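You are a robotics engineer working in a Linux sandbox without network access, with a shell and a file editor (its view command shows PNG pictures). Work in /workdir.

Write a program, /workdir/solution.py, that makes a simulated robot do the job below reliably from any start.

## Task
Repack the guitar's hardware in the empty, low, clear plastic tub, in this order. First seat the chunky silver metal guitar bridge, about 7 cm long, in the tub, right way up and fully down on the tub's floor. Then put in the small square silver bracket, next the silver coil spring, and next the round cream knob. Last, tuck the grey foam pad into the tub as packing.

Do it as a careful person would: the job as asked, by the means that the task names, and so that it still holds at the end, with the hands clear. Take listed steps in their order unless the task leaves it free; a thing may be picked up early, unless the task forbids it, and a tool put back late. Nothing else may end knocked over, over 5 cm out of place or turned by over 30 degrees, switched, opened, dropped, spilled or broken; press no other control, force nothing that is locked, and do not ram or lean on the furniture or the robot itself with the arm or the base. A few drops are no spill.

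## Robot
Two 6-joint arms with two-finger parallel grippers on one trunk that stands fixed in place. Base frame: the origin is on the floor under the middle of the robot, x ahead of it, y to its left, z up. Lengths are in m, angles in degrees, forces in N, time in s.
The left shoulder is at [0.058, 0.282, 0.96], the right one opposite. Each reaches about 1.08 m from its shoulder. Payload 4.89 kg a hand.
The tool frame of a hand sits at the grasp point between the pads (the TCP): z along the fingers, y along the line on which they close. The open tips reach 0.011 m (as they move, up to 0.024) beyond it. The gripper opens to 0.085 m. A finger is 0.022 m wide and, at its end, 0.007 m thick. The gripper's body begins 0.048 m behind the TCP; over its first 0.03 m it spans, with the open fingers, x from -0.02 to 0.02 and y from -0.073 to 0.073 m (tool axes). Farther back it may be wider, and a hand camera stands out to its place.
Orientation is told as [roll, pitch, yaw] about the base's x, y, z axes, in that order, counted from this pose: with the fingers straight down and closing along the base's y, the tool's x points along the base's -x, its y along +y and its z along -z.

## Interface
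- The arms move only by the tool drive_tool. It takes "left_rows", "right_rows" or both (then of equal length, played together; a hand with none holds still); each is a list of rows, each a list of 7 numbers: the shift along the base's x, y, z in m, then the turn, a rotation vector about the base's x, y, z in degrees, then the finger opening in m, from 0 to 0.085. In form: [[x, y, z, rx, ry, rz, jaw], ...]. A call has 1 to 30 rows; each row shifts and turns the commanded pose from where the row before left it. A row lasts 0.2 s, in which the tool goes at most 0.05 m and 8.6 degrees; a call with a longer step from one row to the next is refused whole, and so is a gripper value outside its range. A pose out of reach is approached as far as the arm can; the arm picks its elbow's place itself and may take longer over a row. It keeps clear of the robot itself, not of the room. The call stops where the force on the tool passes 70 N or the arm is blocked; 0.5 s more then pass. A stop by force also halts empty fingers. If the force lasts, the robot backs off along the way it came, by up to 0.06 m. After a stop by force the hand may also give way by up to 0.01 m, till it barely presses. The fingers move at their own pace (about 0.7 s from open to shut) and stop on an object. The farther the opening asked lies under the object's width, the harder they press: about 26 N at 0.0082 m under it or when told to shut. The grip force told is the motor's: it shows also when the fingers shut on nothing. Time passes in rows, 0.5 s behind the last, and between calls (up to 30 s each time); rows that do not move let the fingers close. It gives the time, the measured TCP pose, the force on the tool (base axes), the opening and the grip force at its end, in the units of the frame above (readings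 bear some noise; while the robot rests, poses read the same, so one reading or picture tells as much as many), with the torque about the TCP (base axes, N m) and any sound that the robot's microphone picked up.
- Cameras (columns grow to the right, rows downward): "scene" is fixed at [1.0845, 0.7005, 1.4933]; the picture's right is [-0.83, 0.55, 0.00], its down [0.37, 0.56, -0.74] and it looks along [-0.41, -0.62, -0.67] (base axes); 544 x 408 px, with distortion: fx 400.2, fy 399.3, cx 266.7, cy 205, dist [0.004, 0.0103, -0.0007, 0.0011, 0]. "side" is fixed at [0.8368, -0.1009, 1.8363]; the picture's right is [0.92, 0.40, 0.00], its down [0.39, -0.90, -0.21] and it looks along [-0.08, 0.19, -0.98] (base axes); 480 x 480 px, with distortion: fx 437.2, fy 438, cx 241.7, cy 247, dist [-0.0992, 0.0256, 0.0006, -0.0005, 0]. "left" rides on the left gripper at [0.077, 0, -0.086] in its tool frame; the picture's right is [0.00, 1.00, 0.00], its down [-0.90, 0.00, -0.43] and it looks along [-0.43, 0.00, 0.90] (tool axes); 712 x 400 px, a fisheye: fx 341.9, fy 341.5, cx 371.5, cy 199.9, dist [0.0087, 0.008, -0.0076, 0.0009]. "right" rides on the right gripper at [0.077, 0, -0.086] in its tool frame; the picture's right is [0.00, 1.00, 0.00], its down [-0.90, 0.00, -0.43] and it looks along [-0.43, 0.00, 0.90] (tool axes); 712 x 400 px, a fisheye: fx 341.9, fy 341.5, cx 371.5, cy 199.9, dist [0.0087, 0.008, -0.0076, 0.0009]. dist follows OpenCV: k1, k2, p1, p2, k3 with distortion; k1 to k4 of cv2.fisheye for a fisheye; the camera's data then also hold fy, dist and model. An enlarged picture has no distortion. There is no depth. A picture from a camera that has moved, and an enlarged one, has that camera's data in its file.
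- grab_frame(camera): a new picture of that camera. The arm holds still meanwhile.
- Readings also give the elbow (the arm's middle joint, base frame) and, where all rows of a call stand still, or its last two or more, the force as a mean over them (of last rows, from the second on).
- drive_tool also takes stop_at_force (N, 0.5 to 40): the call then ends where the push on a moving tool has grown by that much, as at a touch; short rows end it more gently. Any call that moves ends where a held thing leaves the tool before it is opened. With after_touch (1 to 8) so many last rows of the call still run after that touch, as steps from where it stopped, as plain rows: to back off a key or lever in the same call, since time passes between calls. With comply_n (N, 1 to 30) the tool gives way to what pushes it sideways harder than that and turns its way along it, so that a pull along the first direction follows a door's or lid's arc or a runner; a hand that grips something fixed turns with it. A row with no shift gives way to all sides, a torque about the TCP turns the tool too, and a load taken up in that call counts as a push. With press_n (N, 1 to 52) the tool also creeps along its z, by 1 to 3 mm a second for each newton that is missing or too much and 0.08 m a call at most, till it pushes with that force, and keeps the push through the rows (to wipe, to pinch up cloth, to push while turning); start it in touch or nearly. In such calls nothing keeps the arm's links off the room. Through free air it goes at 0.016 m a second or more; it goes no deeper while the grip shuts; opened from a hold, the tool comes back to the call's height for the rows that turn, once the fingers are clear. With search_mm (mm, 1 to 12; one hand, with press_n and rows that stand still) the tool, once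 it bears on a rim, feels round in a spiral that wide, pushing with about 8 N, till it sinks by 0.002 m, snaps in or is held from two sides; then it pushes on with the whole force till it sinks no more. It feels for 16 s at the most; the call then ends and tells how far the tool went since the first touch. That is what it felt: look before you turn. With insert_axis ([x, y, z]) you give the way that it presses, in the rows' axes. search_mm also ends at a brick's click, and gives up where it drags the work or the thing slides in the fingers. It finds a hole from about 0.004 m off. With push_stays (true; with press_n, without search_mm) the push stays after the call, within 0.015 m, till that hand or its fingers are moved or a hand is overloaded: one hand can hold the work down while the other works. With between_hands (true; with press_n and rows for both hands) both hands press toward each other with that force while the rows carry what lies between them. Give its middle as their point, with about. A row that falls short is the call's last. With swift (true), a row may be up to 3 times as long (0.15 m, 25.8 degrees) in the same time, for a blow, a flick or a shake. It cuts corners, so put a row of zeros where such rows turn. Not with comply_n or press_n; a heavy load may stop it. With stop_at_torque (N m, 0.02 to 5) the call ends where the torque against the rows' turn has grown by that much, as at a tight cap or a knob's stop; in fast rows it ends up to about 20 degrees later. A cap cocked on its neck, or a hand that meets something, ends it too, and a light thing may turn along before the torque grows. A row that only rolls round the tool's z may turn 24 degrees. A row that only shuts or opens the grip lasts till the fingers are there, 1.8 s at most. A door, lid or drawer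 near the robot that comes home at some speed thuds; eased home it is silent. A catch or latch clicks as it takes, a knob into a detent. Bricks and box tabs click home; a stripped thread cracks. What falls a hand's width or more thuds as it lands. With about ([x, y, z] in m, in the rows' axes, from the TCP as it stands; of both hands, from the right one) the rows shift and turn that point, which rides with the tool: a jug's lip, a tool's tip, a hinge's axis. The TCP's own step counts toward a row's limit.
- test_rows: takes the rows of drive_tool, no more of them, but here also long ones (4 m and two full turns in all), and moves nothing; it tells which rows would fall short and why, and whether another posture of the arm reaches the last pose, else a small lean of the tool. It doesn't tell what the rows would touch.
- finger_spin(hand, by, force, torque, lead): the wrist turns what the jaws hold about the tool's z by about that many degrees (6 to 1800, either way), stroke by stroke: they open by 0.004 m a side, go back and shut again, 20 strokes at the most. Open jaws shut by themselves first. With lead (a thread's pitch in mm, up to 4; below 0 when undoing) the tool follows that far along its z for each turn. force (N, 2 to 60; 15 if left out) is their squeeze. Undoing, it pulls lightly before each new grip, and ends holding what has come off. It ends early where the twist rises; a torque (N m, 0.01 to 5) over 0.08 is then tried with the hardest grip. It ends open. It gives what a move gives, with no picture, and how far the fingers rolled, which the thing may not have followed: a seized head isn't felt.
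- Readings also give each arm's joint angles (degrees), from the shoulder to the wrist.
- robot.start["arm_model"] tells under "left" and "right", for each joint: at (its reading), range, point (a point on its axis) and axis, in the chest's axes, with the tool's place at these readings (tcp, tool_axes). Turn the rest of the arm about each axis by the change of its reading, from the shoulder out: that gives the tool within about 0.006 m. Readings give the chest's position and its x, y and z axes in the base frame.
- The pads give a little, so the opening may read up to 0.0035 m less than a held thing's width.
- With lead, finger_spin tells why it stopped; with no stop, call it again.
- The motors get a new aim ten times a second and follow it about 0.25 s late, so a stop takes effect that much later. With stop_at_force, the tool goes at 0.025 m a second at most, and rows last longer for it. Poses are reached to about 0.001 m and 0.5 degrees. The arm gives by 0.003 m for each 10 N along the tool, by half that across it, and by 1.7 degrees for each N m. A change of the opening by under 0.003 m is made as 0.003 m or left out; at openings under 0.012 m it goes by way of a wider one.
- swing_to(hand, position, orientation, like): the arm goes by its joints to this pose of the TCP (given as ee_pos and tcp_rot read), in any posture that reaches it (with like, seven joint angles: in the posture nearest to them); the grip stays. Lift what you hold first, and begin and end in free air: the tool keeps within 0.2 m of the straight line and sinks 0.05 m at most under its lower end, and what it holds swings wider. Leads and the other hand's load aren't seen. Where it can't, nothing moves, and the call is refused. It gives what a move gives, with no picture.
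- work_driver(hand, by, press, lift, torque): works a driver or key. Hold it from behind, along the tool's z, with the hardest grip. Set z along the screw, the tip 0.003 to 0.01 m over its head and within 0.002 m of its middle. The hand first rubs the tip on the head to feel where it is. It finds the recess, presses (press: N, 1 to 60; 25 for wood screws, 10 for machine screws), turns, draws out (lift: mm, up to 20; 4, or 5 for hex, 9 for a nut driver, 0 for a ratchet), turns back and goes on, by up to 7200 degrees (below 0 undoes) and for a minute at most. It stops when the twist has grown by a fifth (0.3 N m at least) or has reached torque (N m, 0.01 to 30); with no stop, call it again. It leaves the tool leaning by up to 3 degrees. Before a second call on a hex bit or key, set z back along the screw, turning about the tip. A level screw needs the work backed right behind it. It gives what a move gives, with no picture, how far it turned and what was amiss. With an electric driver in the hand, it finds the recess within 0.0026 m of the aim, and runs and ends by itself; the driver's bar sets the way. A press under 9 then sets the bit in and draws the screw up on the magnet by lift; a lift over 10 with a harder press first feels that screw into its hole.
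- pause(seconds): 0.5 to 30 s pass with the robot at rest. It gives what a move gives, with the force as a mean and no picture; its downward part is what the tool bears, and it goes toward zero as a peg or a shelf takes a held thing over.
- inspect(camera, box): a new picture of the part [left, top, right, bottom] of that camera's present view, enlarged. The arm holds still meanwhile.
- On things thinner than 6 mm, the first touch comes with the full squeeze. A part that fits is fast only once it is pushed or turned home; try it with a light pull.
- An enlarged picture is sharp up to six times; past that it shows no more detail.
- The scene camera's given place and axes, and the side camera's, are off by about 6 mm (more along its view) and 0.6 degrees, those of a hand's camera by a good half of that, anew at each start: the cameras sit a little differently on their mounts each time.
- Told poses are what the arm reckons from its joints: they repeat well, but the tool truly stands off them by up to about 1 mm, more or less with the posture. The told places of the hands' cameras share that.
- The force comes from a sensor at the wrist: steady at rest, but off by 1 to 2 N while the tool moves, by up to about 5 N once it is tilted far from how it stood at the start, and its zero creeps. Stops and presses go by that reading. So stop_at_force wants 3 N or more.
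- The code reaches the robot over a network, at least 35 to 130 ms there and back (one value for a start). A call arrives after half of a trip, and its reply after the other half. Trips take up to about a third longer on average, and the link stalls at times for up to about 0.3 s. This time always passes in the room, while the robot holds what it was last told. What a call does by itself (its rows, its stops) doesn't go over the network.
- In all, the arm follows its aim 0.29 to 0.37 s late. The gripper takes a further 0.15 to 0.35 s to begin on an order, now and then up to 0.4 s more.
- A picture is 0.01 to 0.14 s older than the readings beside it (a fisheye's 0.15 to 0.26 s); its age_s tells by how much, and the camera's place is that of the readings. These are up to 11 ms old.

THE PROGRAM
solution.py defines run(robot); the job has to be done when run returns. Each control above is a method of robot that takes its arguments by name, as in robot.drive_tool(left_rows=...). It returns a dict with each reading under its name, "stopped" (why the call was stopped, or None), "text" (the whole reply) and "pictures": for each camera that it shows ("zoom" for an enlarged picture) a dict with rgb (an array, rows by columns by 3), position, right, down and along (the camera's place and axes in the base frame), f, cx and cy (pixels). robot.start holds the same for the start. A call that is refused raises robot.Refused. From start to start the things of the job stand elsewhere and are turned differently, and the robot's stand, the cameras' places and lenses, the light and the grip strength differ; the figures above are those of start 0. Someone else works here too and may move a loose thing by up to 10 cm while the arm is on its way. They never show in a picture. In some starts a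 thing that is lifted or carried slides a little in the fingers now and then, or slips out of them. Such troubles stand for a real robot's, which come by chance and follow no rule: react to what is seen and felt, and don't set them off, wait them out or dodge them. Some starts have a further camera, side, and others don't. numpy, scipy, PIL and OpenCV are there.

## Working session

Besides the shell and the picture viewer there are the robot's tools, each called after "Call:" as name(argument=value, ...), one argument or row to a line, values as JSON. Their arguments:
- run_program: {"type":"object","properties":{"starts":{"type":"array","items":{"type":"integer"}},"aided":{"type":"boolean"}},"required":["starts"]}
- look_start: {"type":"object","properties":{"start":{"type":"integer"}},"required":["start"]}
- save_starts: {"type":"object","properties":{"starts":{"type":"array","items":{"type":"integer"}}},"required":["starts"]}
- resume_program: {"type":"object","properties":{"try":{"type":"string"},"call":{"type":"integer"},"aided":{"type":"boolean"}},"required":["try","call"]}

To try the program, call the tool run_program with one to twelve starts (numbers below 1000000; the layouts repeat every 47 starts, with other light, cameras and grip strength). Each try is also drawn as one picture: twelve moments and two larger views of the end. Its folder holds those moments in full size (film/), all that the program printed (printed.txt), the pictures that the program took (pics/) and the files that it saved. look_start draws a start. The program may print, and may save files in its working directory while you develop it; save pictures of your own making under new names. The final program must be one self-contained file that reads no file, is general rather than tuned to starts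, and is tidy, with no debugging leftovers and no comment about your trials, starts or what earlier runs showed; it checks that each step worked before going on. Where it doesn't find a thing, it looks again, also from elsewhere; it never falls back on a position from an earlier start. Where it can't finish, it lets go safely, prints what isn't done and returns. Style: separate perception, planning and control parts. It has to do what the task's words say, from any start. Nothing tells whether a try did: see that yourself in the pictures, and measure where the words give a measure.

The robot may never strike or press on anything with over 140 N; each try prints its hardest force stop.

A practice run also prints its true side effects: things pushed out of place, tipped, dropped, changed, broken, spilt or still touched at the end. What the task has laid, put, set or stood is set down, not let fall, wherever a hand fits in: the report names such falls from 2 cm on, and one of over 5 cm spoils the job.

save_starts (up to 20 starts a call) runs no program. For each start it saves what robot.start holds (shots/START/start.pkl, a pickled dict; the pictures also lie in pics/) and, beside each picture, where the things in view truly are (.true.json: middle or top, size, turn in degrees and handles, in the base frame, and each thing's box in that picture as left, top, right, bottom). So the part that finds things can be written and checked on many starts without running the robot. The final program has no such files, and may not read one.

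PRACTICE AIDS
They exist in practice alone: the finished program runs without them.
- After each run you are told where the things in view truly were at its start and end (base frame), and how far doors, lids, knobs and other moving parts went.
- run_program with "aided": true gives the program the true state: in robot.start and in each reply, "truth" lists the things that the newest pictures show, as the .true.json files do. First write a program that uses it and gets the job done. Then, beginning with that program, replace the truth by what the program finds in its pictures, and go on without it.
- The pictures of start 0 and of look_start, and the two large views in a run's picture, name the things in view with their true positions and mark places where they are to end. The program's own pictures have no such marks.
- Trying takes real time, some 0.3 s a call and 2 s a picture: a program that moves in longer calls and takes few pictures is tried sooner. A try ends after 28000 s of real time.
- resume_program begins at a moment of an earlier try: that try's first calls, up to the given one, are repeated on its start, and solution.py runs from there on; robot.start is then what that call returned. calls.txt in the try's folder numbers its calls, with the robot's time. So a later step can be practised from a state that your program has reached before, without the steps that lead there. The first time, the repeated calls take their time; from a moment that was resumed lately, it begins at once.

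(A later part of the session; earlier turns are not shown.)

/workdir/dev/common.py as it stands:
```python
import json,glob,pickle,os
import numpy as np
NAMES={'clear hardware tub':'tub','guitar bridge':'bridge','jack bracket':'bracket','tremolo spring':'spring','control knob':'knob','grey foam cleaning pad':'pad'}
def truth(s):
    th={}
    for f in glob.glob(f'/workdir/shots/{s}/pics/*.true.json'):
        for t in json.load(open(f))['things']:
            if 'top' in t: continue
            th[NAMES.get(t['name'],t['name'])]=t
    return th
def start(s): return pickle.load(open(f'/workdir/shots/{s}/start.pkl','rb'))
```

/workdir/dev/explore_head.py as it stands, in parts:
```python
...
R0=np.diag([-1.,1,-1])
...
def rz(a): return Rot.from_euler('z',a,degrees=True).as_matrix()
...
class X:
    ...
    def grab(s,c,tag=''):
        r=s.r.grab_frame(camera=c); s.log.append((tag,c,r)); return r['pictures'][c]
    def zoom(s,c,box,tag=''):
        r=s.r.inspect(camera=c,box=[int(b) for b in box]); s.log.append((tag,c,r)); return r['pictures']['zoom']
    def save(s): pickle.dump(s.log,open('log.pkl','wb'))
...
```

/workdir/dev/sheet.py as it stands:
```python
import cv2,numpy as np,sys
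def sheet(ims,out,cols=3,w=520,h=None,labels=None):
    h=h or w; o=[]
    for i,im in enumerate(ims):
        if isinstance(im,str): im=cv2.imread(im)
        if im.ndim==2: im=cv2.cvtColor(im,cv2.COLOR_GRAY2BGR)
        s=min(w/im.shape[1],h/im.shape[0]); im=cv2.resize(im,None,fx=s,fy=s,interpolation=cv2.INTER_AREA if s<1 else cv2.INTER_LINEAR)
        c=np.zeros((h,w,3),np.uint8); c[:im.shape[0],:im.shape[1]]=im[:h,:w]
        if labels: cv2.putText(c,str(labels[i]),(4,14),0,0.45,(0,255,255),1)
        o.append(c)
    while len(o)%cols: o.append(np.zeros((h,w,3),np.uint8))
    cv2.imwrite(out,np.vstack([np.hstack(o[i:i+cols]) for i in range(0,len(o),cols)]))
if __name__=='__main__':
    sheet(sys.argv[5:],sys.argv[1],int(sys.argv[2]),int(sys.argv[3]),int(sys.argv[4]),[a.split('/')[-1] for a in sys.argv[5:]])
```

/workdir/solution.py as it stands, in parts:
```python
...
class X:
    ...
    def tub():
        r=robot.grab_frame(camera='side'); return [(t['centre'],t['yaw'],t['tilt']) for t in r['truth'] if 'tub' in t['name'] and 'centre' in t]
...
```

View /workdir/runs/006_start0/film.png

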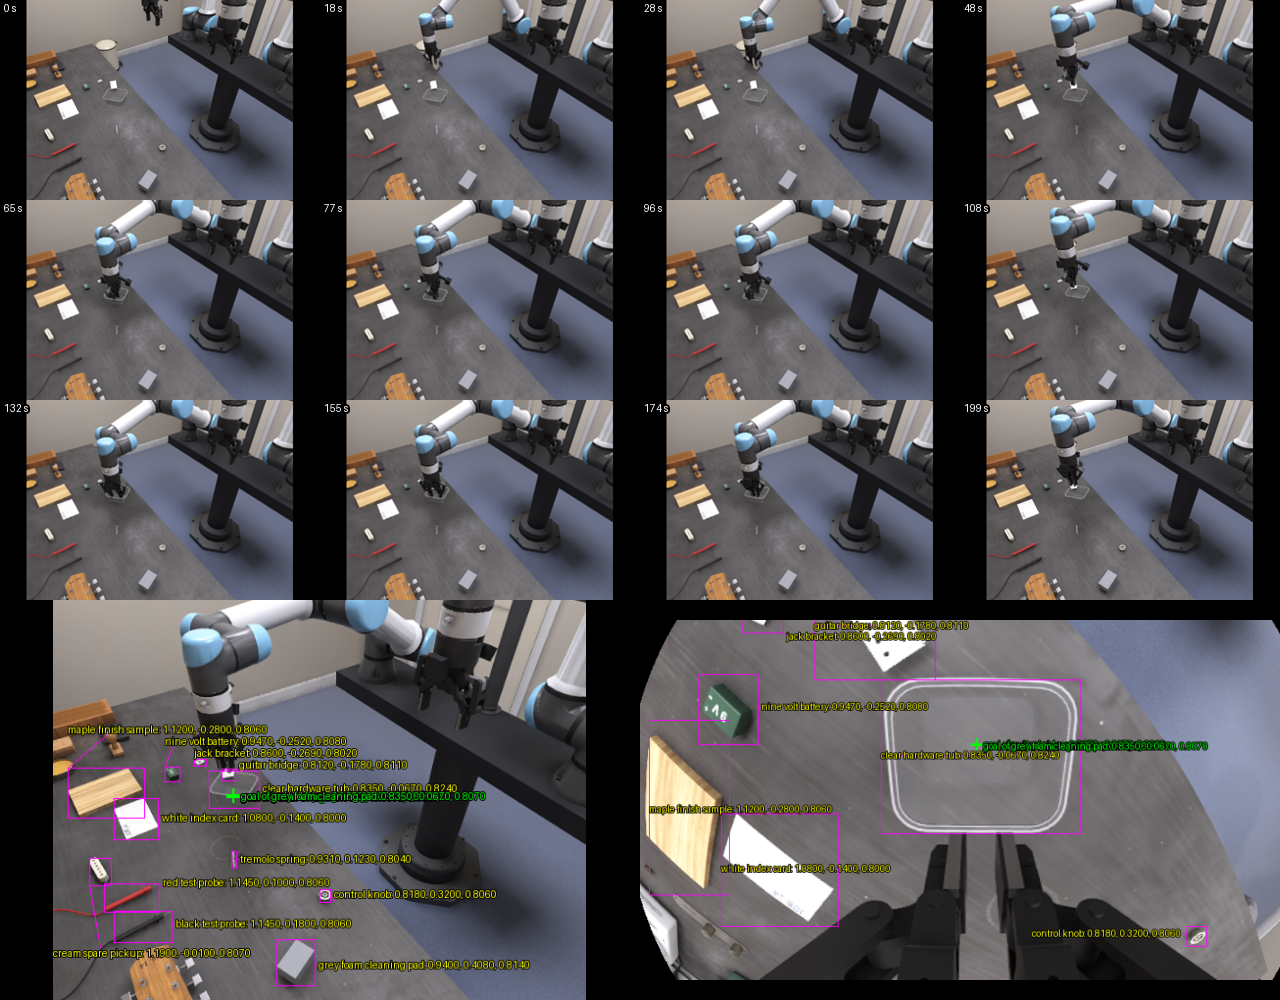

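```bash
cd /workdir; cat dev/explore_head.py > solution.py; cat >> solution.py <<'E'
def run(robot):
    x=X(robot); h='right'
    import io,contextlib
    def go(*a,**k):
        with contextlib.redirect_stdout(io.StringIO()): return x.go(*a,**k)
    def tr(name):
        r=robot.pause(seconds=0.5); return [t for t in r['truth'] if name in t['name'] and 'centre' in t][0]
    x.zoom('right',[200,200,560,399],'f')
    go(h,[0.80,-0.3,1.0],R0); x.zoom('right',[200,200,560,399],'f')
    go(h,[0.80,-0.3,1.0],R0,jaw=0.03);  x.zoom('right',[280,180,460,360],'f')
    x.grab('side')
    for ax,sg,tz in ((0,-1,0.806),(0,1,0.816),(0,-1,0.842),(1,1,0.806),(1,-1,0.816),(1,1,0.842)):
        t=tr('tub'); c=np.array(t['centre']); d=rz(t['yaw'])[:,ax]*sg
        R=rz(t['yaw']+90*ax)@R0
        go(h,[c[0],c[1],0.90],R,jaw=0.0)
        p=np.array([c[0],c[1],tz+0.0243]); go(h,p,R)
        r=go(h,p+d*(0.036+0.005*(1-ax)),R,step=0.002); q=np.array(r['right_ee_pos']); go(h,p,R)
        t=tr('tub'); print(ax,tz,'inner half',round((q-t['centre'])@d+0.011,4),t['centre'],t['yaw'],r['right_contact_force'])
        go(h,[c[0],c[1],0.90],R)
    for h,k,name,w,tz in (('right','bridge','bridge',.034,.809),('right','bracket','bracket',.021,.8006),('left','pad','pad',.035,.812),('left','knob','knob',.024,.803)):
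        t=tr(name); c=np.array(t['centre'])
        if k=='pad': cs=np.array(t['corners']); e=cs[1]-cs[2]; yaw=np.degrees(np.arctan2(e[1],e[0]))
        else: yaw=(t['yaw']+90)%180-90
        R=rz(yaw)@R0
        go(h,[c[0],c[1],0.9],R,jaw=w+0.016); go(h,[c[0],c[1],tz+0.024],R,step=0.01)
        f0=robot.pause(seconds=1)[h+'_contact_force']
        for j in ((0.031,0.027,0.02) if k=='pad' else (max(w-0.012,0),)):
            r=go(h,[c[0],c[1],tz+0.024],R,jaw=j); print(k,j,r[h+'_grip_width'],r[h+'_finger_force'],r[h+'_contact_force'])
        go(h,[c[0],c[1],tz+0.054],R,step=0.01); r=robot.pause(seconds=1); print(f0,r[h+'_contact_force'],r[h+'_torque'],r[h+'_grip_width'],r[h+'_finger_force'],tr(name))
        x.zoom(h,[250,160,490,399],k)
        go(h,[c[0],c[1],tz+0.0245],R,step=0.01); go(h,[c[0],c[1],tz+0.0245],R,jaw=w+0.016); go(h,[c[0],c[1],0.95],R)
    x.save()
E
```

```text
(no output)
```

Call:
run_program(
  starts=[0],
  aided=true,
)

```text
start 0: the program ran to its end; ended at 152 s after 98 calls; force stops 0; side effects: none; picture: runs/007_start0/film.png
truly, at the start (base frame, m): guitar bridge middle [0.812, -0.177, 0.811], turned 72.0 degrees; clear hardware tub top [0.851, -0.054, 0.803], turned -44.0 degrees; jack bracket middle [0.86, -0.269, 0.802], turned 10.0 degrees; clear hardware tub middle [0.851, -0.054, 0.824], turned -48.0 degrees; tremolo spring middle [0.931, 0.123, 0.804], turned 69.0 degrees; control knob middle [0.818, 0.32, 0.806], turned -96.0 degrees; grey foam cleaning pad middle [0.94, 0.408, 0.814]
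truly, at the end (base frame, m): guitar bridge middle [0.812, -0.176, 0.811], turned 72.0 degrees; clear hardware tub top [0.851, -0.045, 0.803], turned -44.0 degrees; jack bracket middle [0.86, -0.269, 0.802], turned 10.0 degrees; clear hardware tub middle [0.851, -0.045, 0.824], turned -48.0 degrees; tremolo spring middle [0.931, 0.123, 0.804], turned 69.0 degrees; control knob middle [0.818, 0.319, 0.806], turned -96.0 degrees; grey foam cleaning pad middle [0.939, 0.41, 0.814]; nine volt battery middle [0.947, -0.252, 0.808], turned -90.0 degrees; white index card middle [1.08, -0.14, 0.8], turned -90.0 degrees; rubber stamp middle [1.05, -0.46, 0.839], turned -90.0 degrees; maple finish sample middle [1.12, -0.28, 0.806], turned -86.0 degrees; third tuning peg middle [1.098, 0.317, 0.833], turned to 0.0 degrees (shut 0.0, open 360.0); second tuning peg middle [1.099, 0.351, 0.833], turned to 0.0 degrees (shut 0.0, open 360.0); first tuning peg middle [1.099, 0.385, 0.833], turned to 0.0 degrees (shut 0.0, open 360.0); third string post middle [1.129, 0.317, 0.857], turned to 0.0 degrees (shut 0.0, open 360.0); second string post middle [1.129, 0.351, 0.857], turned to 0.0 degrees (shut 0.0, open 360.0)
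truly, parts that move: ink pad lid turns from 0 (shut) to 115 (open) degrees: -0 at the start, -0 to -0 on the way, -0 at the end; third tuning peg turns from 0 (shut) to 360 (open) degrees: 0 at the start, 0 to 0 on the way, 0 at the end; control plate tone knob turns from 0 (shut) to 300 (open) degrees: 0 at the start, 0 to 0 on the way, 0 at the end; third string post turns from 0 (shut) to 360 (open) degrees: 0 at the start, 0 to 0 on the way, 0 at the end; first tuning peg turns from 0 (shut) to 360 (open) degrees: 0 at the start, 0 to 0 on the way, 0 at the end; second tuning peg turns from 0 (shut) to 360 (open) degrees: 0 at the start, 0 to 0 on the way, 0 at the end; first string post turns from 0 (shut) to 360 (open) degrees: 0 at the start, 0 to 0 on the way, 0 at the end; second string post turns from 0 (shut) to 360 (open) degrees: 0 at the start, 0 to 0 on the way, 0 at the end
0 0.806 inner half 0.0403 [0.843, -0.045, 0.824] -48.0 [0.3, -0.4, 0.0]
0 0.816 inner half 0.0421 [0.85, -0.053, 0.824] -48.0 [-0.3, 0.3, -0.1]
0 0.842 inner half 0.047 [0.846, -0.049, 0.824] -48.0 [-0.1, 0.0, 0.0]
1 0.806 inner half 0.0329 [0.855, -0.04, 0.824] -48.0 [0.0, -0.5, 0.6]
1 0.816 inner half 0.0355 [0.846, -0.049, 0.824] -48.0 [-0.1, 0.5, 0.1]
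1 0.842 inner half 0.0398 [0.851, -0.045, 0.824] -48.0 [-0.5, -0.2, -0.2]
bridge 0.022000000000000002 0.034 25.7 [0.0, -0.3, 0.9]
[-0.6, 0.1, 0.6] [0.0, -0.2, -1.6] [0.01, 0.02, -0.04] 0.034 25.6 {'name': 'guitar bridge', 'centre': [0.812, -0.176, 0.841], 'size': [0.072, 0.034, 0.022], 'yaw': 72.0, 'tilt': 1, 'foot_top_z': [0.83, 0.852]}
bracket 0.009000000000000001 0.0211 25.9 [-0.2, -0.1, 0.2]
[-0.2, -0.2, 0.5] [0.0, -0.3, -0.4] [0.05, 0.01, -0.03] 0.0207 26.0 {'name': 'jack bracket', 'centre': [0.86, -0.269, 0.832], 'size': [0.024, 0.021, 0.004], 'yaw': 10.0, 'tilt': 0, 'foot_top_z': [0.83, 0.834]}
pad 0.031 0.0326 2.8 [-0.3, 0.2, 1.6]
pad 0.027 0.0278 3.0 [0.0, -0.1, 1.8]
pad 0.02 0.0218 5.3 [-0.6, 0.3, 2.0]
[-0.5, 0.3, 0.0] [0.2, -0.1, -0.2] [0.01, 0.02, 0.0] 0.0218 4.3 {'name': 'grey foam cleaning pad', 'centre': [0.939, 0.409, 0.84], 'corners': [[0.971, 0.403, 0.836], [0.957, 0.436, 0.837], [0.907, 0.415, 0.837], [0.922, 0.382, 0.837]], 'top_z': 0.855}
knob 0.012 0.0226 24.1 [0.1, -0.1, 0.5]
[0.2, 0.0, -0.1] [-0.3, 0.4, -0.3] [-0.07, -0.08, 0.01] 0.0226 23.6 {'name': 'control knob', 'centre': [0.818, 0.32, 0.836], 'size': [0.024, 0.023, 0.012], 'yaw': -96.0, 'tilt': 1, 'foot_top_z': [0.83, 0.842]}
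```

```bash
cd /workdir; python3 - <<'E'
import sys,glob,cv2,numpy as np; sys.path.insert(0,'dev')
from sheet import sheet
f=sorted(glob.glob('runs/007_start0/pics/*zoom.png'))
ims=[(255*(cv2.imread(a)/255.)**0.6).astype(np.uint8) for a in f]
sheet([ims[i] for i in (1,2,3,4,5,6)],'view/a.png',3,500,500)
E
```

```text
(no output)
```

View /workdir/view/a.png

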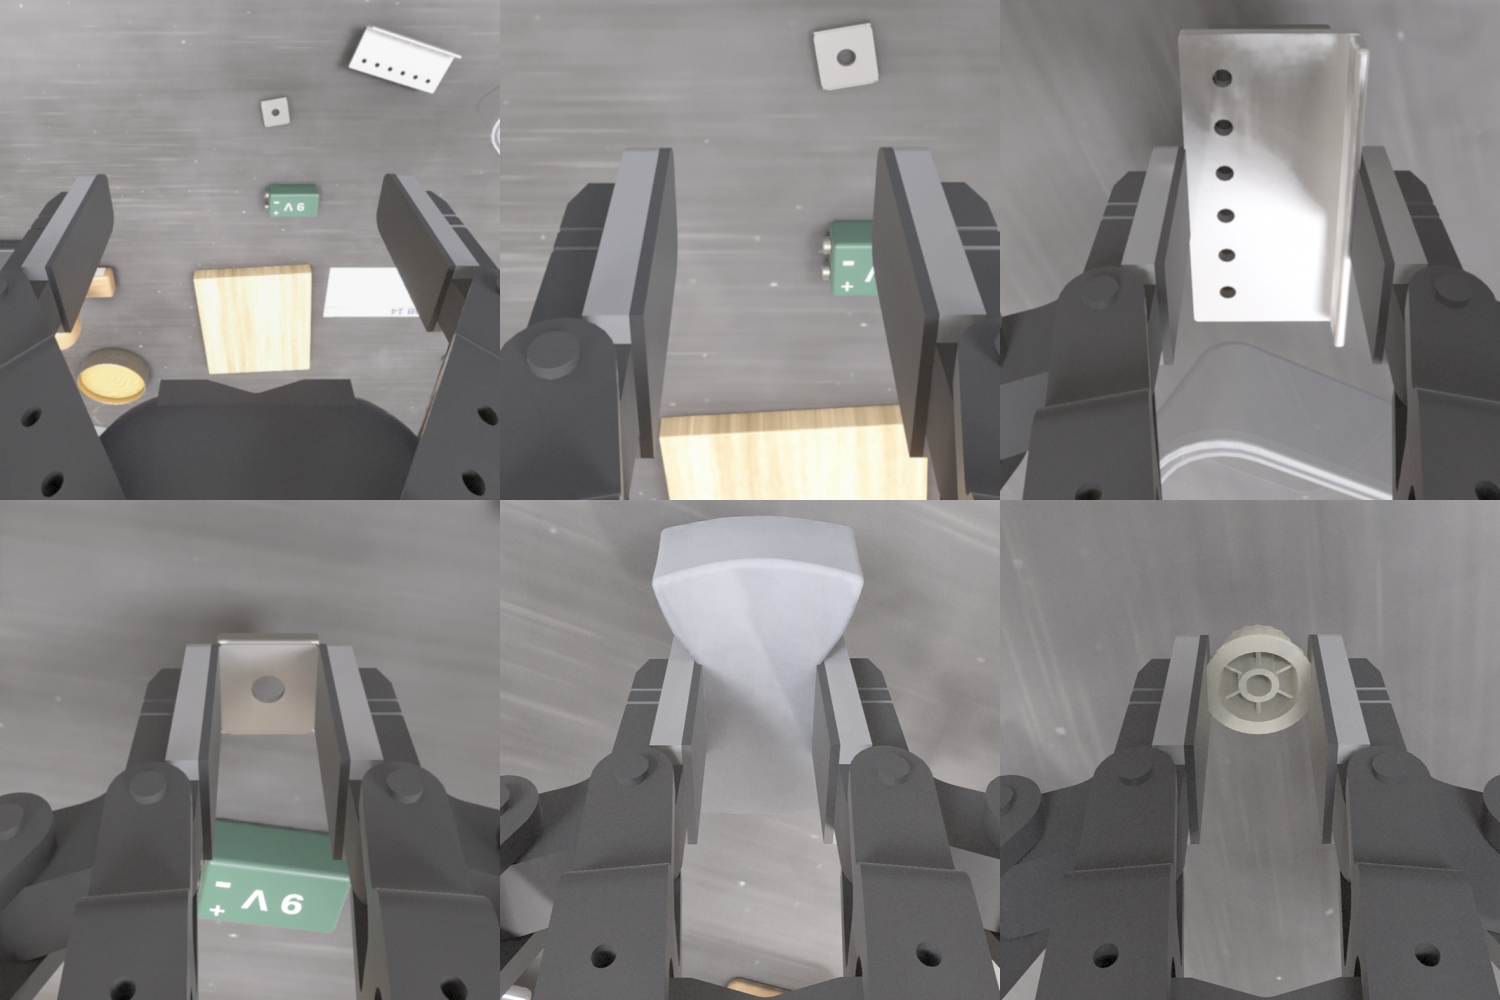

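```bash
mkdir -p /workdir/src; cd /workdir; cat > src/10_base.py <<'E'
"""Repack the guitar's hardware in the clear tub: bridge, bracket, spring, knob, foam pad.

Parts: shapes and geometry, perception, planning, control, and the job that ties them together.
Lengths are in metres and angles in degrees. A pose is a 4 x 4 matrix; most helpers also take stacks.
"""
from dataclasses import dataclass, replace
from itertools import product

import cv2
import numpy as np
from scipy import ndimage, optimize
from scipy.spatial.transform import Rotation

# ======================================================================================
# Shapes and geometry
# ======================================================================================

MM = 0.001
BENCH_Z = 0.80
ORDER = ("bridge", "bracket", "spring", "knob", "pad")

# A thing's frame lies in the middle of its underside, x along its length, z up.
SIZE = {
    "tub": (102 * MM, 88 * MM, 48 * MM),
    "bridge": (72 * MM, 34 * MM, 21.5 * MM),
    "bracket": (24 * MM, 21 * MM, 3.5 * MM),
    "spring": (40 * MM, 8 * MM, 8 * MM),
    "knob": (23.5 * MM, 23.5 * MM, 12 * MM),
    "pad": (56 * MM, 35 * MM, 28 * MM),
}
TUB_FLOOR = 3 * MM                       # height of the tub's floor over the bench
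TUB_INSIDE = (79.4 * MM, 65.4 * MM)      # at the floor
TUB_CORNER = 14 * MM                     # radius of the floor's corners
TUB_TAPER = 0.186                        # outward lean of the walls
BLOCK = (66 * MM, 26 * MM, 11 * MM)      # the block on which the bridge stands
PLATE_TOP = 13.5 * MM                    # the bridge's plate lies on the block
LIP_Y, LIP_THICKNESS = 16 * MM, 2 * MM   # the lip stands on the plate's +y edge


@dataclass
class Thing:
    name: str
    pose: np.ndarray
    size: tuple
    score: float = 1.0

    @property
    def place(self):
        return self.pose[:3, 3]

    @property
    def middle(self):
        return move_points(self.pose, [0, 0, self.size[2] / 2])


def shift(x=0.0, y=0.0, z=0.0):
    x, y, z = np.broadcast_arrays(x, y, z)
    pose = np.tile(np.eye(4), x.shape + (1, 1))
    pose[..., :3, 3] = np.stack([x, y, z], -1)
    return pose


def turn(axis, degrees):
    angle = np.radians(degrees)
    i, j = {"x": (1, 2), "y": (2, 0), "z": (0, 1)}[axis]
    pose = np.tile(np.eye(4), np.shape(angle) + (1, 1))
    pose[..., i, i] = pose[..., j, j] = np.cos(angle)
    pose[..., j, i], pose[..., i, j] = np.sin(angle), -np.sin(angle)
    return pose


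def nudge(offset, rotation):
    """The pose that shifts by an offset and turns by a rotation vector."""
    pose = shift(*offset)
    pose[:3, :3] = Rotation.from_rotvec(rotation, degrees=True).as_matrix()
    return pose


def step_between(a, b):
    """Shift and rotation vector, in base axes, that lead from pose a to pose b."""
    return b[:3, 3] - a[:3, 3], Rotation.from_matrix(b[:3, :3] @ a[:3, :3].T).as_rotvec(degrees=True)


def is_near(a, b, distance, degrees):
    offset, rotation = step_between(a, b)
    return np.linalg.norm(offset) < distance and np.linalg.norm(rotation) < degrees


def move_points(pose, points):
    points = np.asarray(points, float)
    if points.ndim == 1:
        return pose[..., :3, :3] @ points + pose[..., :3, 3]
    return points @ np.swapaxes(pose[..., :3, :3], -1, -2) + pose[..., None, :3, 3]


def yaw_of(pose):
    return np.degrees(np.arctan2(pose[..., 1, 0], pose[..., 0, 0]))


def tilt_of(pose):
    return np.degrees(np.arccos(np.clip(pose[..., 2, 2], -1, 1)))


def outside_by(x, y, length, width, radius=0.0):
    """Signed distance from a rounded rectangle that lies round the origin."""
    dx, dy = np.abs(x) - length / 2 + radius, np.abs(y) - width / 2 + radius
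    return np.hypot(np.maximum(dx, 0), np.maximum(dy, 0)) + np.minimum(np.maximum(dx, dy), 0) - radius


def polyline(corners, spacing):
    """Points along the straight pieces between the corners."""
    corners = np.asarray(corners, float)
    pieces = [np.linspace(a, b, int(np.linalg.norm(b - a) / spacing) + 1, endpoint=False)
              for a, b in zip(corners, corners[1:])]
    return np.vstack(pieces + [corners[-1:]])


def rounded_rectangle(length, width, radius, z, spacing):
    """Points on a level rounded rectangle, anticlockwise, the first repeated at the end."""
    corners = []
    for quarter, (sx, sy) in enumerate(((1, 1), (-1, 1), (-1, -1), (1, -1))):
        angles = (quarter + np.linspace(0, 1, int(1.6 * radius / spacing) + 2)) * np.pi / 2
        corners += [(sx * (length / 2 - radius) + radius * np.cos(a),
                     sy * (width / 2 - radius) + radius * np.sin(a), z) for a in angles]
    points = polyline(corners + corners[:1], spacing)
    return points[np.r_[True, np.linalg.norm(np.diff(points, axis=0), axis=1) > 1e-7]]


def tip_reach(opening):
    """How far the finger tips stand beyond the TCP: they swing on links as they close."""
    return np.sqrt(0.0575 ** 2 - (opening / 2 - 0.0057) ** 2) - 0.033


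def is_in_tub(point, tub):
    x, y, z = move_points(np.linalg.inv(tub.pose), point)
    return outside_by(x, y, *TUB_INSIDE, TUB_CORNER) < TUB_TAPER * (z - TUB_FLOOR) and z < tub.size[2]
E
cat > src/30_plan.py <<'E'


# ======================================================================================
# Planning
# ======================================================================================

SIDE = {"left": 1, "right": -1}
FINGERS_DOWN = np.diag([-1.0, 1.0, -1.0, 1.0])
ARM_BASE = np.array([0.06, 0.42, 0.96])  # the left arm's; the right one mirrors it
ARM_OFFSET, WRIST_LINK, HAND_LENGTH = 0.134, 0.1, 0.242
MAX_STRETCH, EASY_STRETCH = 0.810, 0.795  # from the shoulder to the first wrist joint
MAX_ROLL = 160
HOVER = 0.055                            # how far over a grip or a release the hand pauses to look
LEANS = np.arange(-40, 41, 5)            # of the tool about its closing line
RELAY_COST = 14


def wrist_of(hand, tool):
    """The arm's stretch, and the direction of its last link, with the tool at a pose."""
    axis = tool[..., :3, 2]
    wrist = tool[..., :3, 3] - HAND_LENGTH * axis - ARM_BASE * [1, SIDE[hand], 1]
    radius = np.hypot(wrist[..., 0], wrist[..., 1])
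    heading = np.arctan2(wrist[..., 1], wrist[..., 0]) + SIDE[hand] * np.arcsin(ARM_OFFSET / radius)
    across = np.stack([-np.sin(heading), np.cos(heading), 0 * heading], -1)
    link = np.cross(axis, across)
    link /= np.linalg.norm(link, axis=-1, keepdims=True)
    return np.linalg.norm(wrist - WRIST_LINK * link + SIDE[hand] * ARM_OFFSET * across, axis=-1), link


def roll_of(hand, tool):
    """The angle of the arm's last joint."""
    _, link = wrist_of(hand, tool)
    return np.degrees(np.arctan2(-np.sum(tool[..., :3, 1] * link, -1), -np.sum(tool[..., :3, 0] * link, -1)))


def tool_pose(hand, position, axis, roll):
    """The tool's pose from its position, the direction of its fingers and the last joint's angle."""
    tool = shift(*position)
    tool[:3, 2] = axis / np.linalg.norm(axis)
    tool[:3, 0] = -wrist_of(hand, tool)[1]
    tool[:3, 1] = np.cross(tool[:3, 2], tool[:3, 0])
    return tool @ turn("z", -roll)


def reach_cost(hand, tool):
    """Infinite where the arm cannot work at this pose and hover over it."""
    stretch = np.maximum(wrist_of(hand, tool)[0], wrist_of(hand, shift(z=HOVER) @ tool)[0])
    roll = np.abs(roll_of(hand, tool))
    cost = np.maximum(stretch - EASY_STRETCH, 0) / (10 * MM) + roll / 180
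    return np.where((stretch < MAX_STRETCH) & (roll < MAX_ROLL), cost, np.inf)


def gripper_points(opening):
    """Points on the gripper's edges, in the tool frame: whatever it meets, one of them meets too."""
    half, tip = opening / 2 / MM, tip_reach(opening) / MM
    pad = [(11, 0, 37), (11, 0, 0), (11, 7.5, 0), (11, 7.5, 37)]
    back = [(7.5, 12, 6), (7.5, 14.3, 10), (7.5, 14.5, 37), (9, 23, 42), (13, 31, 46), (13, 35, 52)]
    lines = [pad, back, [(13.5, 0, 42), (13.5, 12, 42)]]
    lines += [[(0, y, s), (x, y, s)] for x, y, s in (pad[1], pad[2], back[0], back[1], back[4])]
    finger = np.vstack([polyline([(x, half + y, tip - s) for x, y, s in line], 4) for line in lines])
    links = np.vstack([polyline([(13, half + 35, tip - 52), (13, 70, -72)], 6),
                       polyline([(19, half + 6, tip - 60), (20, 25, -48), (20, 0, -48)], 8)])
    quarter = np.vstack([finger, links])
    boxes = [(x, y, z) for y in (-16, 0, 16) for x, z in ((65, -93), (86, -83), (100, -108), (-55, -82))]
    return np.vstack([quarter * [sx, sy, 1] for sx in (1, -1) for sy in (1, -1)] + [boxes]) * MM


def underside_points(thing):
    """Points on the edges with which a thing would meet what lies below it, in its own frame."""
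    length, width, height = thing.size
    rings = {
        "bridge": [(*BLOCK[:2], 0, 0), (length, width, 0, BLOCK[2])],
        "spring": [(length, 0.1 * MM, 0, 0), (length, width, 0, height / 2)],
        "knob": [(0.76 * length, 0.76 * width, 0.38 * width, 0), (length, width, width / 2, 0.75 * height)],
    }.get(thing.name, [(length, width, 0, 0), (length / 2, width / 2, 0, 0)])
    return np.vstack([rounded_rectangle(*ring, 5 * MM) for ring in rings])


class Relief:
    """Heights of the known things over a piece of the bench, each grown sideways by a margin."""

    def __init__(self, things, around, radius, margin, cell=MM):
        self.corner, self.cell = np.asarray(around[:2]) - radius, cell
        steps = np.arange(0, 2 * radius, cell)
        grid = np.stack(np.meshgrid(steps, steps, indexing="ij"), -1) + self.corner
        self.heights = np.full(grid.shape[:2], BENCH_Z)
        for thing in things:
            if np.abs(thing.place[:2] - around[:2]).max() < radius + thing.size[0]:
                x, y = np.moveaxis((grid - thing.place[:2]) @ turn("z", yaw_of(thing.pose))[:2, :2], -1, 0)
                self.heights = np.maximum(self.heights, thing.place[2] + self._top(thing, x, y, margin))

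    @staticmethod
    def _top(thing, x, y, margin):
        length, width, top = thing.size
        radius = {"tub": 18 * MM, "knob": width / 2}.get(thing.name, 0)
        if thing.name == "tub":
            up_the_wall = np.maximum(outside_by(x, y, *TUB_INSIDE, TUB_CORNER) + margin, 0) / TUB_TAPER
            top = np.minimum(TUB_FLOOR + up_the_wall, top)
        elif thing.name == "bridge":
            top = np.where(y > LIP_Y - LIP_THICKNESS / 2 - margin, top, PLATE_TOP)
        return np.where(outside_by(x, y, length, width, radius) < margin, top, -1.0)

    def lift(self, poses, points):
        """How far each pose must rise for its points to clear everything; below zero, how far it may sink."""
        lifts = np.empty(len(poses))
        for i in range(0, len(poses), 1000):
            world = move_points(poses[i:i + 1000], points)
            cells = np.clip(np.rint((world[..., :2] - self.corner) / self.cell), 0, len(self.heights) - 1).astype(int)
            lifts[i:i + 1000] = (self.heights[cells[..., 0], cells[..., 1]] - world[..., 2]).max(-1)
        return lifts


@dataclass
class Grip:
    """A way to hold a thing."""
    tool: np.ndarray       # the tool's pose in the thing's frame
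    width: float
    side: float            # yaw of the closing line from the thing's y
    lean: float
    tips: float            # height of the lowest finger corner over the thing's underside
    cost: float


@dataclass
class Pick:
    hand: str
    thing: Thing
    grip: Grip
    tool: np.ndarray
    opening: float
    cost: float


@dataclass
class Drop:
    """Where the tool lets go, where the thing then comes to rest, and how far it falls."""
    tool: np.ndarray
    rest: np.ndarray
    fall: float
    cost: float


def release_opening(grip):
    return max(grip.width + 5 * MM, 13 * MM)


def grips_for(thing):
    length, width, height = thing.size
    # Each face pair: closing yaw, width, y of its middle, heights that the pads touch, tip height, cost.
    faces = {
        "bridge": [(side, width, 0, (BLOCK[2], PLATE_TOP), tips, cost)
                   for side in (0, 180) for tips, cost in ((6 * MM, 0), (8.5 * MM, 1))],
        "bracket": [(0, width, 0, (0, height), 0.6 * MM, 0), (90, length, 0, (0, height), 0.6 * MM, 0.5)],
        "spring": [(0, width, 0, (3 * MM, 5 * MM), 0.6 * MM, 0), (90, length, 0, (2 * MM, 6 * MM), 0.6 * MM, 3)],
        "knob": [(0, width, 0, (0.6 * height, height), 3 * MM, 0)],
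        "pad": [(0, width, 0, (0, height), height - 17 * MM, 0), (90, length, 0, (0, height), height - 17 * MM, 6)],
    }[thing.name]
    if thing.name == "bridge":
        faces += [(side, LIP_THICKNESS, LIP_Y, (PLATE_TOP, height), PLATE_TOP + 0.6 * MM, 12) for side in (0, 180)]
    grips = []
    for (side, gap, y, (low, high), tips, cost), lean in product(faces, LEANS):
        leaning = turn("y", -lean) @ FINGERS_DOWN
        pad = np.array([(x, 0, tip_reach(gap) - s) for x in np.linspace(-11, 11, 45) * MM for s in np.arange(60) * MM / 2])
        pad = move_points(leaning, pad)
        rise = tips - (6 * MM * np.sin(np.radians(abs(lean))) if tips > 5 * MM else 0) - pad[:, 2].min()
        touching = pad[(pad[:, 2] + rise > low) & (pad[:, 2] + rise < high)]
        tool = shift(y=y) @ turn("z", side) @ shift(-touching[:, 0].mean(), 0, rise) @ leaning
        thin = high - tips < 6 * MM
        grips.append(Grip(tool, gap, side, lean, rise + pad[:, 2].min(), cost + abs(lean) / (6 if thin else 10)))
    return grips


def plan_picks(thing, others):
    """For each hand and grip, the best way to take the thing from where it lies."""
    spins = {"bridge": [0], "knob": range(0, 360, 15)}.get(thing.name, [0, 180])
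    poses = thing.pose @ turn("z", np.array(spins))
    reliefs = [Relief(others, thing.place, 0.16, margin) for margin in (MM, 6 * MM)]
    picks = []
    for grip in grips_for(thing):
        tools = poses @ grip.tool
        options = []
        for spare, price in ((14 * MM, 0), (8 * MM, 2)):
            opening = max(grip.width + spare, 14 * MM)
            tight, roomy = (relief.lift(tools, gripper_points(opening)) > 0 for relief in reliefs)
            options.append((opening, price + 30 * tight + 3 * roomy))
        for hand in SIDE:
            costs = np.array([cost for _, cost in options]) + reach_cost(hand, tools) + grip.cost
            option, spin = np.unravel_index(costs.argmin(), costs.shape)
            if np.isfinite(costs.min()):
                picks.append(Pick(hand, replace(thing, pose=poses[spin]), grip, tools[spin], options[option][0], costs.min()))
    return picks


def seats_in_tub(name, tub, bridge, end):
    """Resting poses in the tub, with their costs.

    The bridge stands in the middle. The bracket and the knob lie on one end of its plate, the spring
    beside it, and the pad on the rest of the plate, where it stays under the rim.
    """
    if name == "bridge":
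        frame = tub.pose @ shift(z=TUB_FLOOR)
        rows = [(0, y, 0, half + yaw, abs(yaw) / 8 + abs(y) / 3)
                for y in (-6, -3, 0, 3, 6) for half in (0, 180) for yaw in range(-24, 25, 6)]
    else:
        frame, plate = bridge.pose, PLATE_TOP / MM
        if name == "bracket":
            rows = [(end * x, y, plate, yaw, (27 - x) / 4 + abs((yaw + 45) % 90 - 45) / 30)
                    for x in (27, 24, 20, 10) for y in (-2, -7) for yaw in range(0, 360, 15)]
        elif name == "spring":
            rows = [(x, y, 0, half + yaw, abs(x) / 20 + abs(yaw) / 15 + (23 - abs(y)) / 2)
                    for x in (-12, 0, 12) for y in (-23, -21, 21, 23) for half in (0, 180) for yaw in (-8, 0, 8)]
            rows += [(x, y, plate, half + yaw, 14 + abs(yaw) / 15 + (9 - y) / 6)
                     for x in (-12, 0, 12) for y in (9, 3, -3) for half in (0, 180) for yaw in (-15, 0, 15)]
        elif name == "knob":
            rows = [(end * x, y, plate, yaw, (31 - x) / 1.2 + abs(y + 2) / 8)
                    for x in (31, 29, 26, 22, 10) for y in (-2, -8) for yaw in range(0, 360, 15)]
        else:
            rows = [(-end * x, y, plate, half + yaw, (12 - x) / 2 + abs(y + 4) / 2 + abs(yaw) / 8)
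                    for x in (12, 9, 5, 0) for y in (-7, -4, -1) for half in (0, 180) for yaw in (-16, -8, 0, 8, 16)]
    x, y, z, yaw, cost = np.array(rows, float).T
    return frame @ shift(x * MM, y * MM, z * MM) @ turn("z", yaw), cost


class Seating:
    """Finds the best way to set a held thing down on one of some seats."""

    def __init__(self, thing, seats, costs, others, tips=(0,)):
        self.thing, self.seats, self.costs, self.tips = thing, seats, costs, np.array(tips)
        around = seats[:, :3, 3].mean(0)
        radius = np.abs(seats[:, :2, 3] - around[:2]).max() + 0.12
        self.tight, self.roomy = (Relief(others, around, radius, margin) for margin in (0.5 * MM, 3 * MM))

    def best(self, hand, grip, limit=np.inf):
        """The cheapest drop with this hand and grip, or None if there is none under the limit."""
        seat, tip = (index.ravel() for index in np.indices((len(self.seats), len(self.tips))))
        middle = shift(z=self.thing.size[2] / 2)
        tipped = middle @ turn("z", grip.side) @ turn("x", self.tips) @ turn("z", -grip.side) @ np.linalg.inv(middle)
        held = self.seats[seat] @ tipped[tip]
        cost = self.costs[seat] + np.abs(self.tips[tip]) / (8 if self.thing.name == "spring" and grip.side == 0 else 3)
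        keep = np.flatnonzero(cost + reach_cost(hand, held @ grip.tool) < limit)
        if not len(keep):
            return None
        seat, held, cost = seat[keep], held[keep], cost[keep]
        own = underside_points(self.thing)
        points = np.vstack([own, move_points(grip.tool, gripper_points(release_opening(grip)))])
        fall, roomy_fall = (np.maximum(relief.lift(held, points), 0) for relief in (self.tight, self.roomy))
        tools = shift(z=fall) @ held @ grip.tool
        per_mm = 1.0 if self.thing.name == "bridge" else 0.35
        cost = cost + reach_cost(hand, tools) + (per_mm * fall + 0.25 * (roomy_fall - fall)) / MM
        cost += np.maximum(fall - 16 * MM, 0) / (0.4 * MM)
        i = cost.argmin()
        return Drop(tools[i], self.seats[seat[i]], fall[i], cost[i]) if cost[i] < limit else None


def tub_seating(thing, tub, packed, end):
    seats, costs = seats_in_tub(thing.name, tub, packed.get("bridge"), end)
    return Seating(thing, seats, costs, [tub, *packed.values()], tips=(0, -5, 5, -10, 10, -16, 16, -24, 24))


def best_transfer(picks, seating, limit=np.inf):
    """The cheapest pair of a pick and a drop: (pick, drop, cost), or None."""
    best = None
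    for pick in sorted(picks, key=lambda pick: pick.cost):
        drop = seating.best(pick.hand, pick.grip, limit - pick.cost) if pick.cost < limit else None
        if drop:
            limit = pick.cost + drop.cost
            best = pick, drop, limit
    return best


def best_drop_anyhow(thing, seating):
    """The cheapest transfer if the thing could be taken with either hand and any grip."""
    return best_transfer([Pick(hand, thing, grip, grip.tool, 0, grip.cost) for hand in SIDE for grip in grips_for(thing)], seating)
E
cat > dev/load.py <<'E'
import glob
from common import *
src=''.join(open(f).read() for f in sorted(glob.glob('/workdir/src/[0-9]*.py')))
exec(compile(src,'solution','exec'),globals())
def true_thing(name,t):
    if name=='pad':
        cs=np.array(t['corners']); e=[cs[1]-cs[0],cs[2]-cs[1]]; e=max(e,key=np.linalg.norm); yaw=np.degrees(np.arctan2(e[1],e[0]))
    else: yaw=t['yaw']
    return Thing(name,shift(t['centre'][0],t['centre'][1],0.8)@turn('z',yaw),SIZE[name])
def true_things(s):
    return {k:true_thing(k,t) for k,t in truth(s).items() if k in SIZE}
E
cat > dev/plantest.py <<'E'
from load import *
import time,sys
for s in map(int,sys.argv[1:]):
    T=true_things(s); tub=T['tub']; packed={}; end=1; t0=time.time(); o=f'{s:2d}'
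    for n in ORDER:
        if n=='bracket':
            c={e:best_drop_anyhow(T['knob'],tub_seating(T['knob'],tub,packed,e))[2] for e in (1,-1)}; end=min(c,key=c.get)
        se=tub_seating(T[n],tub,packed,end)
        free=best_drop_anyhow(T[n],se)
        picks=plan_picks(T[n],[t for k,t in T.items() if k!=n and k not in packed])
        d=best_transfer(picks,se,free[2]+RELAY_COST); p,dr,c=d or free
        ref=packed['bridge'].pose if packed else tub.pose
        loc=np.linalg.inv(ref)@dr.rest
        tip=tilt_of(dr.tool@np.linalg.inv(p.grip.tool))
        o+=f"|{n[:3]} {'' if d else '*'}{p.hand[0]} w{p.grip.width*1e3:.0f} a{p.grip.lean} b{tip:.0f} ({loc[0,3]*1e3:.0f},{loc[1,3]*1e3:.0f}) f{dr.fall*1e3:.0f} c{c:.0f}"
        packed[n]=replace(T[n],pose=dr.rest)
    print(o,f'{time.time()-t0:.0f}s',flush=True)
E
cd dev; python3 -c "
from load import *
d=start(0)
for h in SIDE:
    T=shift(*d[h+'_ee_pos'])@FINGERS_DOWN; print(wrist_of(h,T)[0],roll_of(h,T),d[h+'_joint angles'], np.abs(tool_pose(h,T[:3,3],T[:3,2],roll_of(h,T))-T).max())
print(len(gripper_points(.03)))
"; python3 plantest.py 0 1 34 40 17 22 38 14 41 6
```

```text
0.5365364006515635 1.144928640369763 [1.1, -3.2, 0.0, 98.1, 94.9, 90.0, 1.1] 9.140303798818333e-19
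0.5434449445057927 -9.431723376684511 [9.4, 0.0, 0.0, 96.8, 96.8, 90.0, 9.5] 4.8758701019167394e-18
340
 0|bri r w34 a-5 b0 (0,0) f0 c3|bra r w21 a0 b0 (-27,-2) f0 c2|spr l w40 a15 b0 (0,-23) f11 c12|kno l w24 a5 b0 (-29,-2) f3 c4|pad l w35 a15 b0 (12,-4) f3 c5 4s
 1|bri r w34 a0 b0 (0,0) f0 c2|bra r w21 a0 b0 (27,-2) f7 c3|spr r w40 a25 b0 (0,23) f16 c15|kno r w24 a20 b0 (29,-2) f3 c6|pad *r w35 a0 b0 (-12,-4) f3 c4 4s
34|bri r w2 a35 b16 (0,0) f3 c31|bra r w21 a30 b0 (20,-7) f0 c9|spr r w8 a20 b24 (12,9) f8 c24|kno r w24 a40 b0 (26,-2) f12 c14|pad *r w35 a40 b0 (-9,-4) f12 c14 5s
40|bri l w34 a35 b0 (0,0) f6 c12|bra r w21 a35 b0 (27,-2) f7 c10|spr l w8 a30 b0 (12,9) f7 c22|kno l w24 a25 b0 (31,-2) f8 c7|pad l w35 a35 b0 (-12,-4) f8 c8 4s
17|bri r w34 a25 b0 (0,0) f2 c7|bra r w21 a20 b0 (27,-7) f0 c6|spr r w8 a25 b5 (12,9) f7 c23|kno r w24 a20 b0 (31,-2) f8 c6|pad r w35 a30 b0 (-12,-4) f8 c8 5s
22|bri l w34 a25 b0 (0,0) f2 c7|bra l w21 a20 b0 (27,-7) f0 c5|spr l w8 a25 b0 (12,9) f7 c21|kno l w24 a20 b0 (31,-2) f8 c6|pad l w35 a30 b0 (-12,-4) f8 c7 5s
38|bri *l w34 a20 b0 (0,0) f0 c5|bra l w24 a15 b0 (27,-2) f7 c6|spr r w40 a25 b0 (0,23) f16 c15|kno l w24 a15 b0 (29,-2) f3 c5|pad l w35 a25 b0 (-12,-4) f3 c6 5s
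14|bri l w34 a20 b0 (0,0) f0 c6|bra r w21 a25 b0 (-10,-2) f0 c9|spr l w40 a20 b10 (0,-23) f15 c17|kno l w24 a15 b0 (-31,-2) f3 c6|pad l w35 a30 b0 (12,-4) f3 c7 5s
41|bri r w34 a20 b0 (0,-0) f0 c6|bra l w21 a25 b0 (-10,-2) f0 c9|spr l w40 a20 b0 (0,23) f16 c14|kno l w24 a30 b0 (-31,-2) f15 c10|pad l w35 a25 b16 (12,-4) f8 c11 5s
 6|bri l w34 a25 b0 (-0,0) f1 c10|bra l w21 a20 b0 (20,-7) f0 c8|spr l w40 a20 b0 (-0,23) f16 c15|kno l w24 a25 b0 (31,-2) f8 c8|pad l w35 a35 b0 (-12,-4) f4 c8 5s
```

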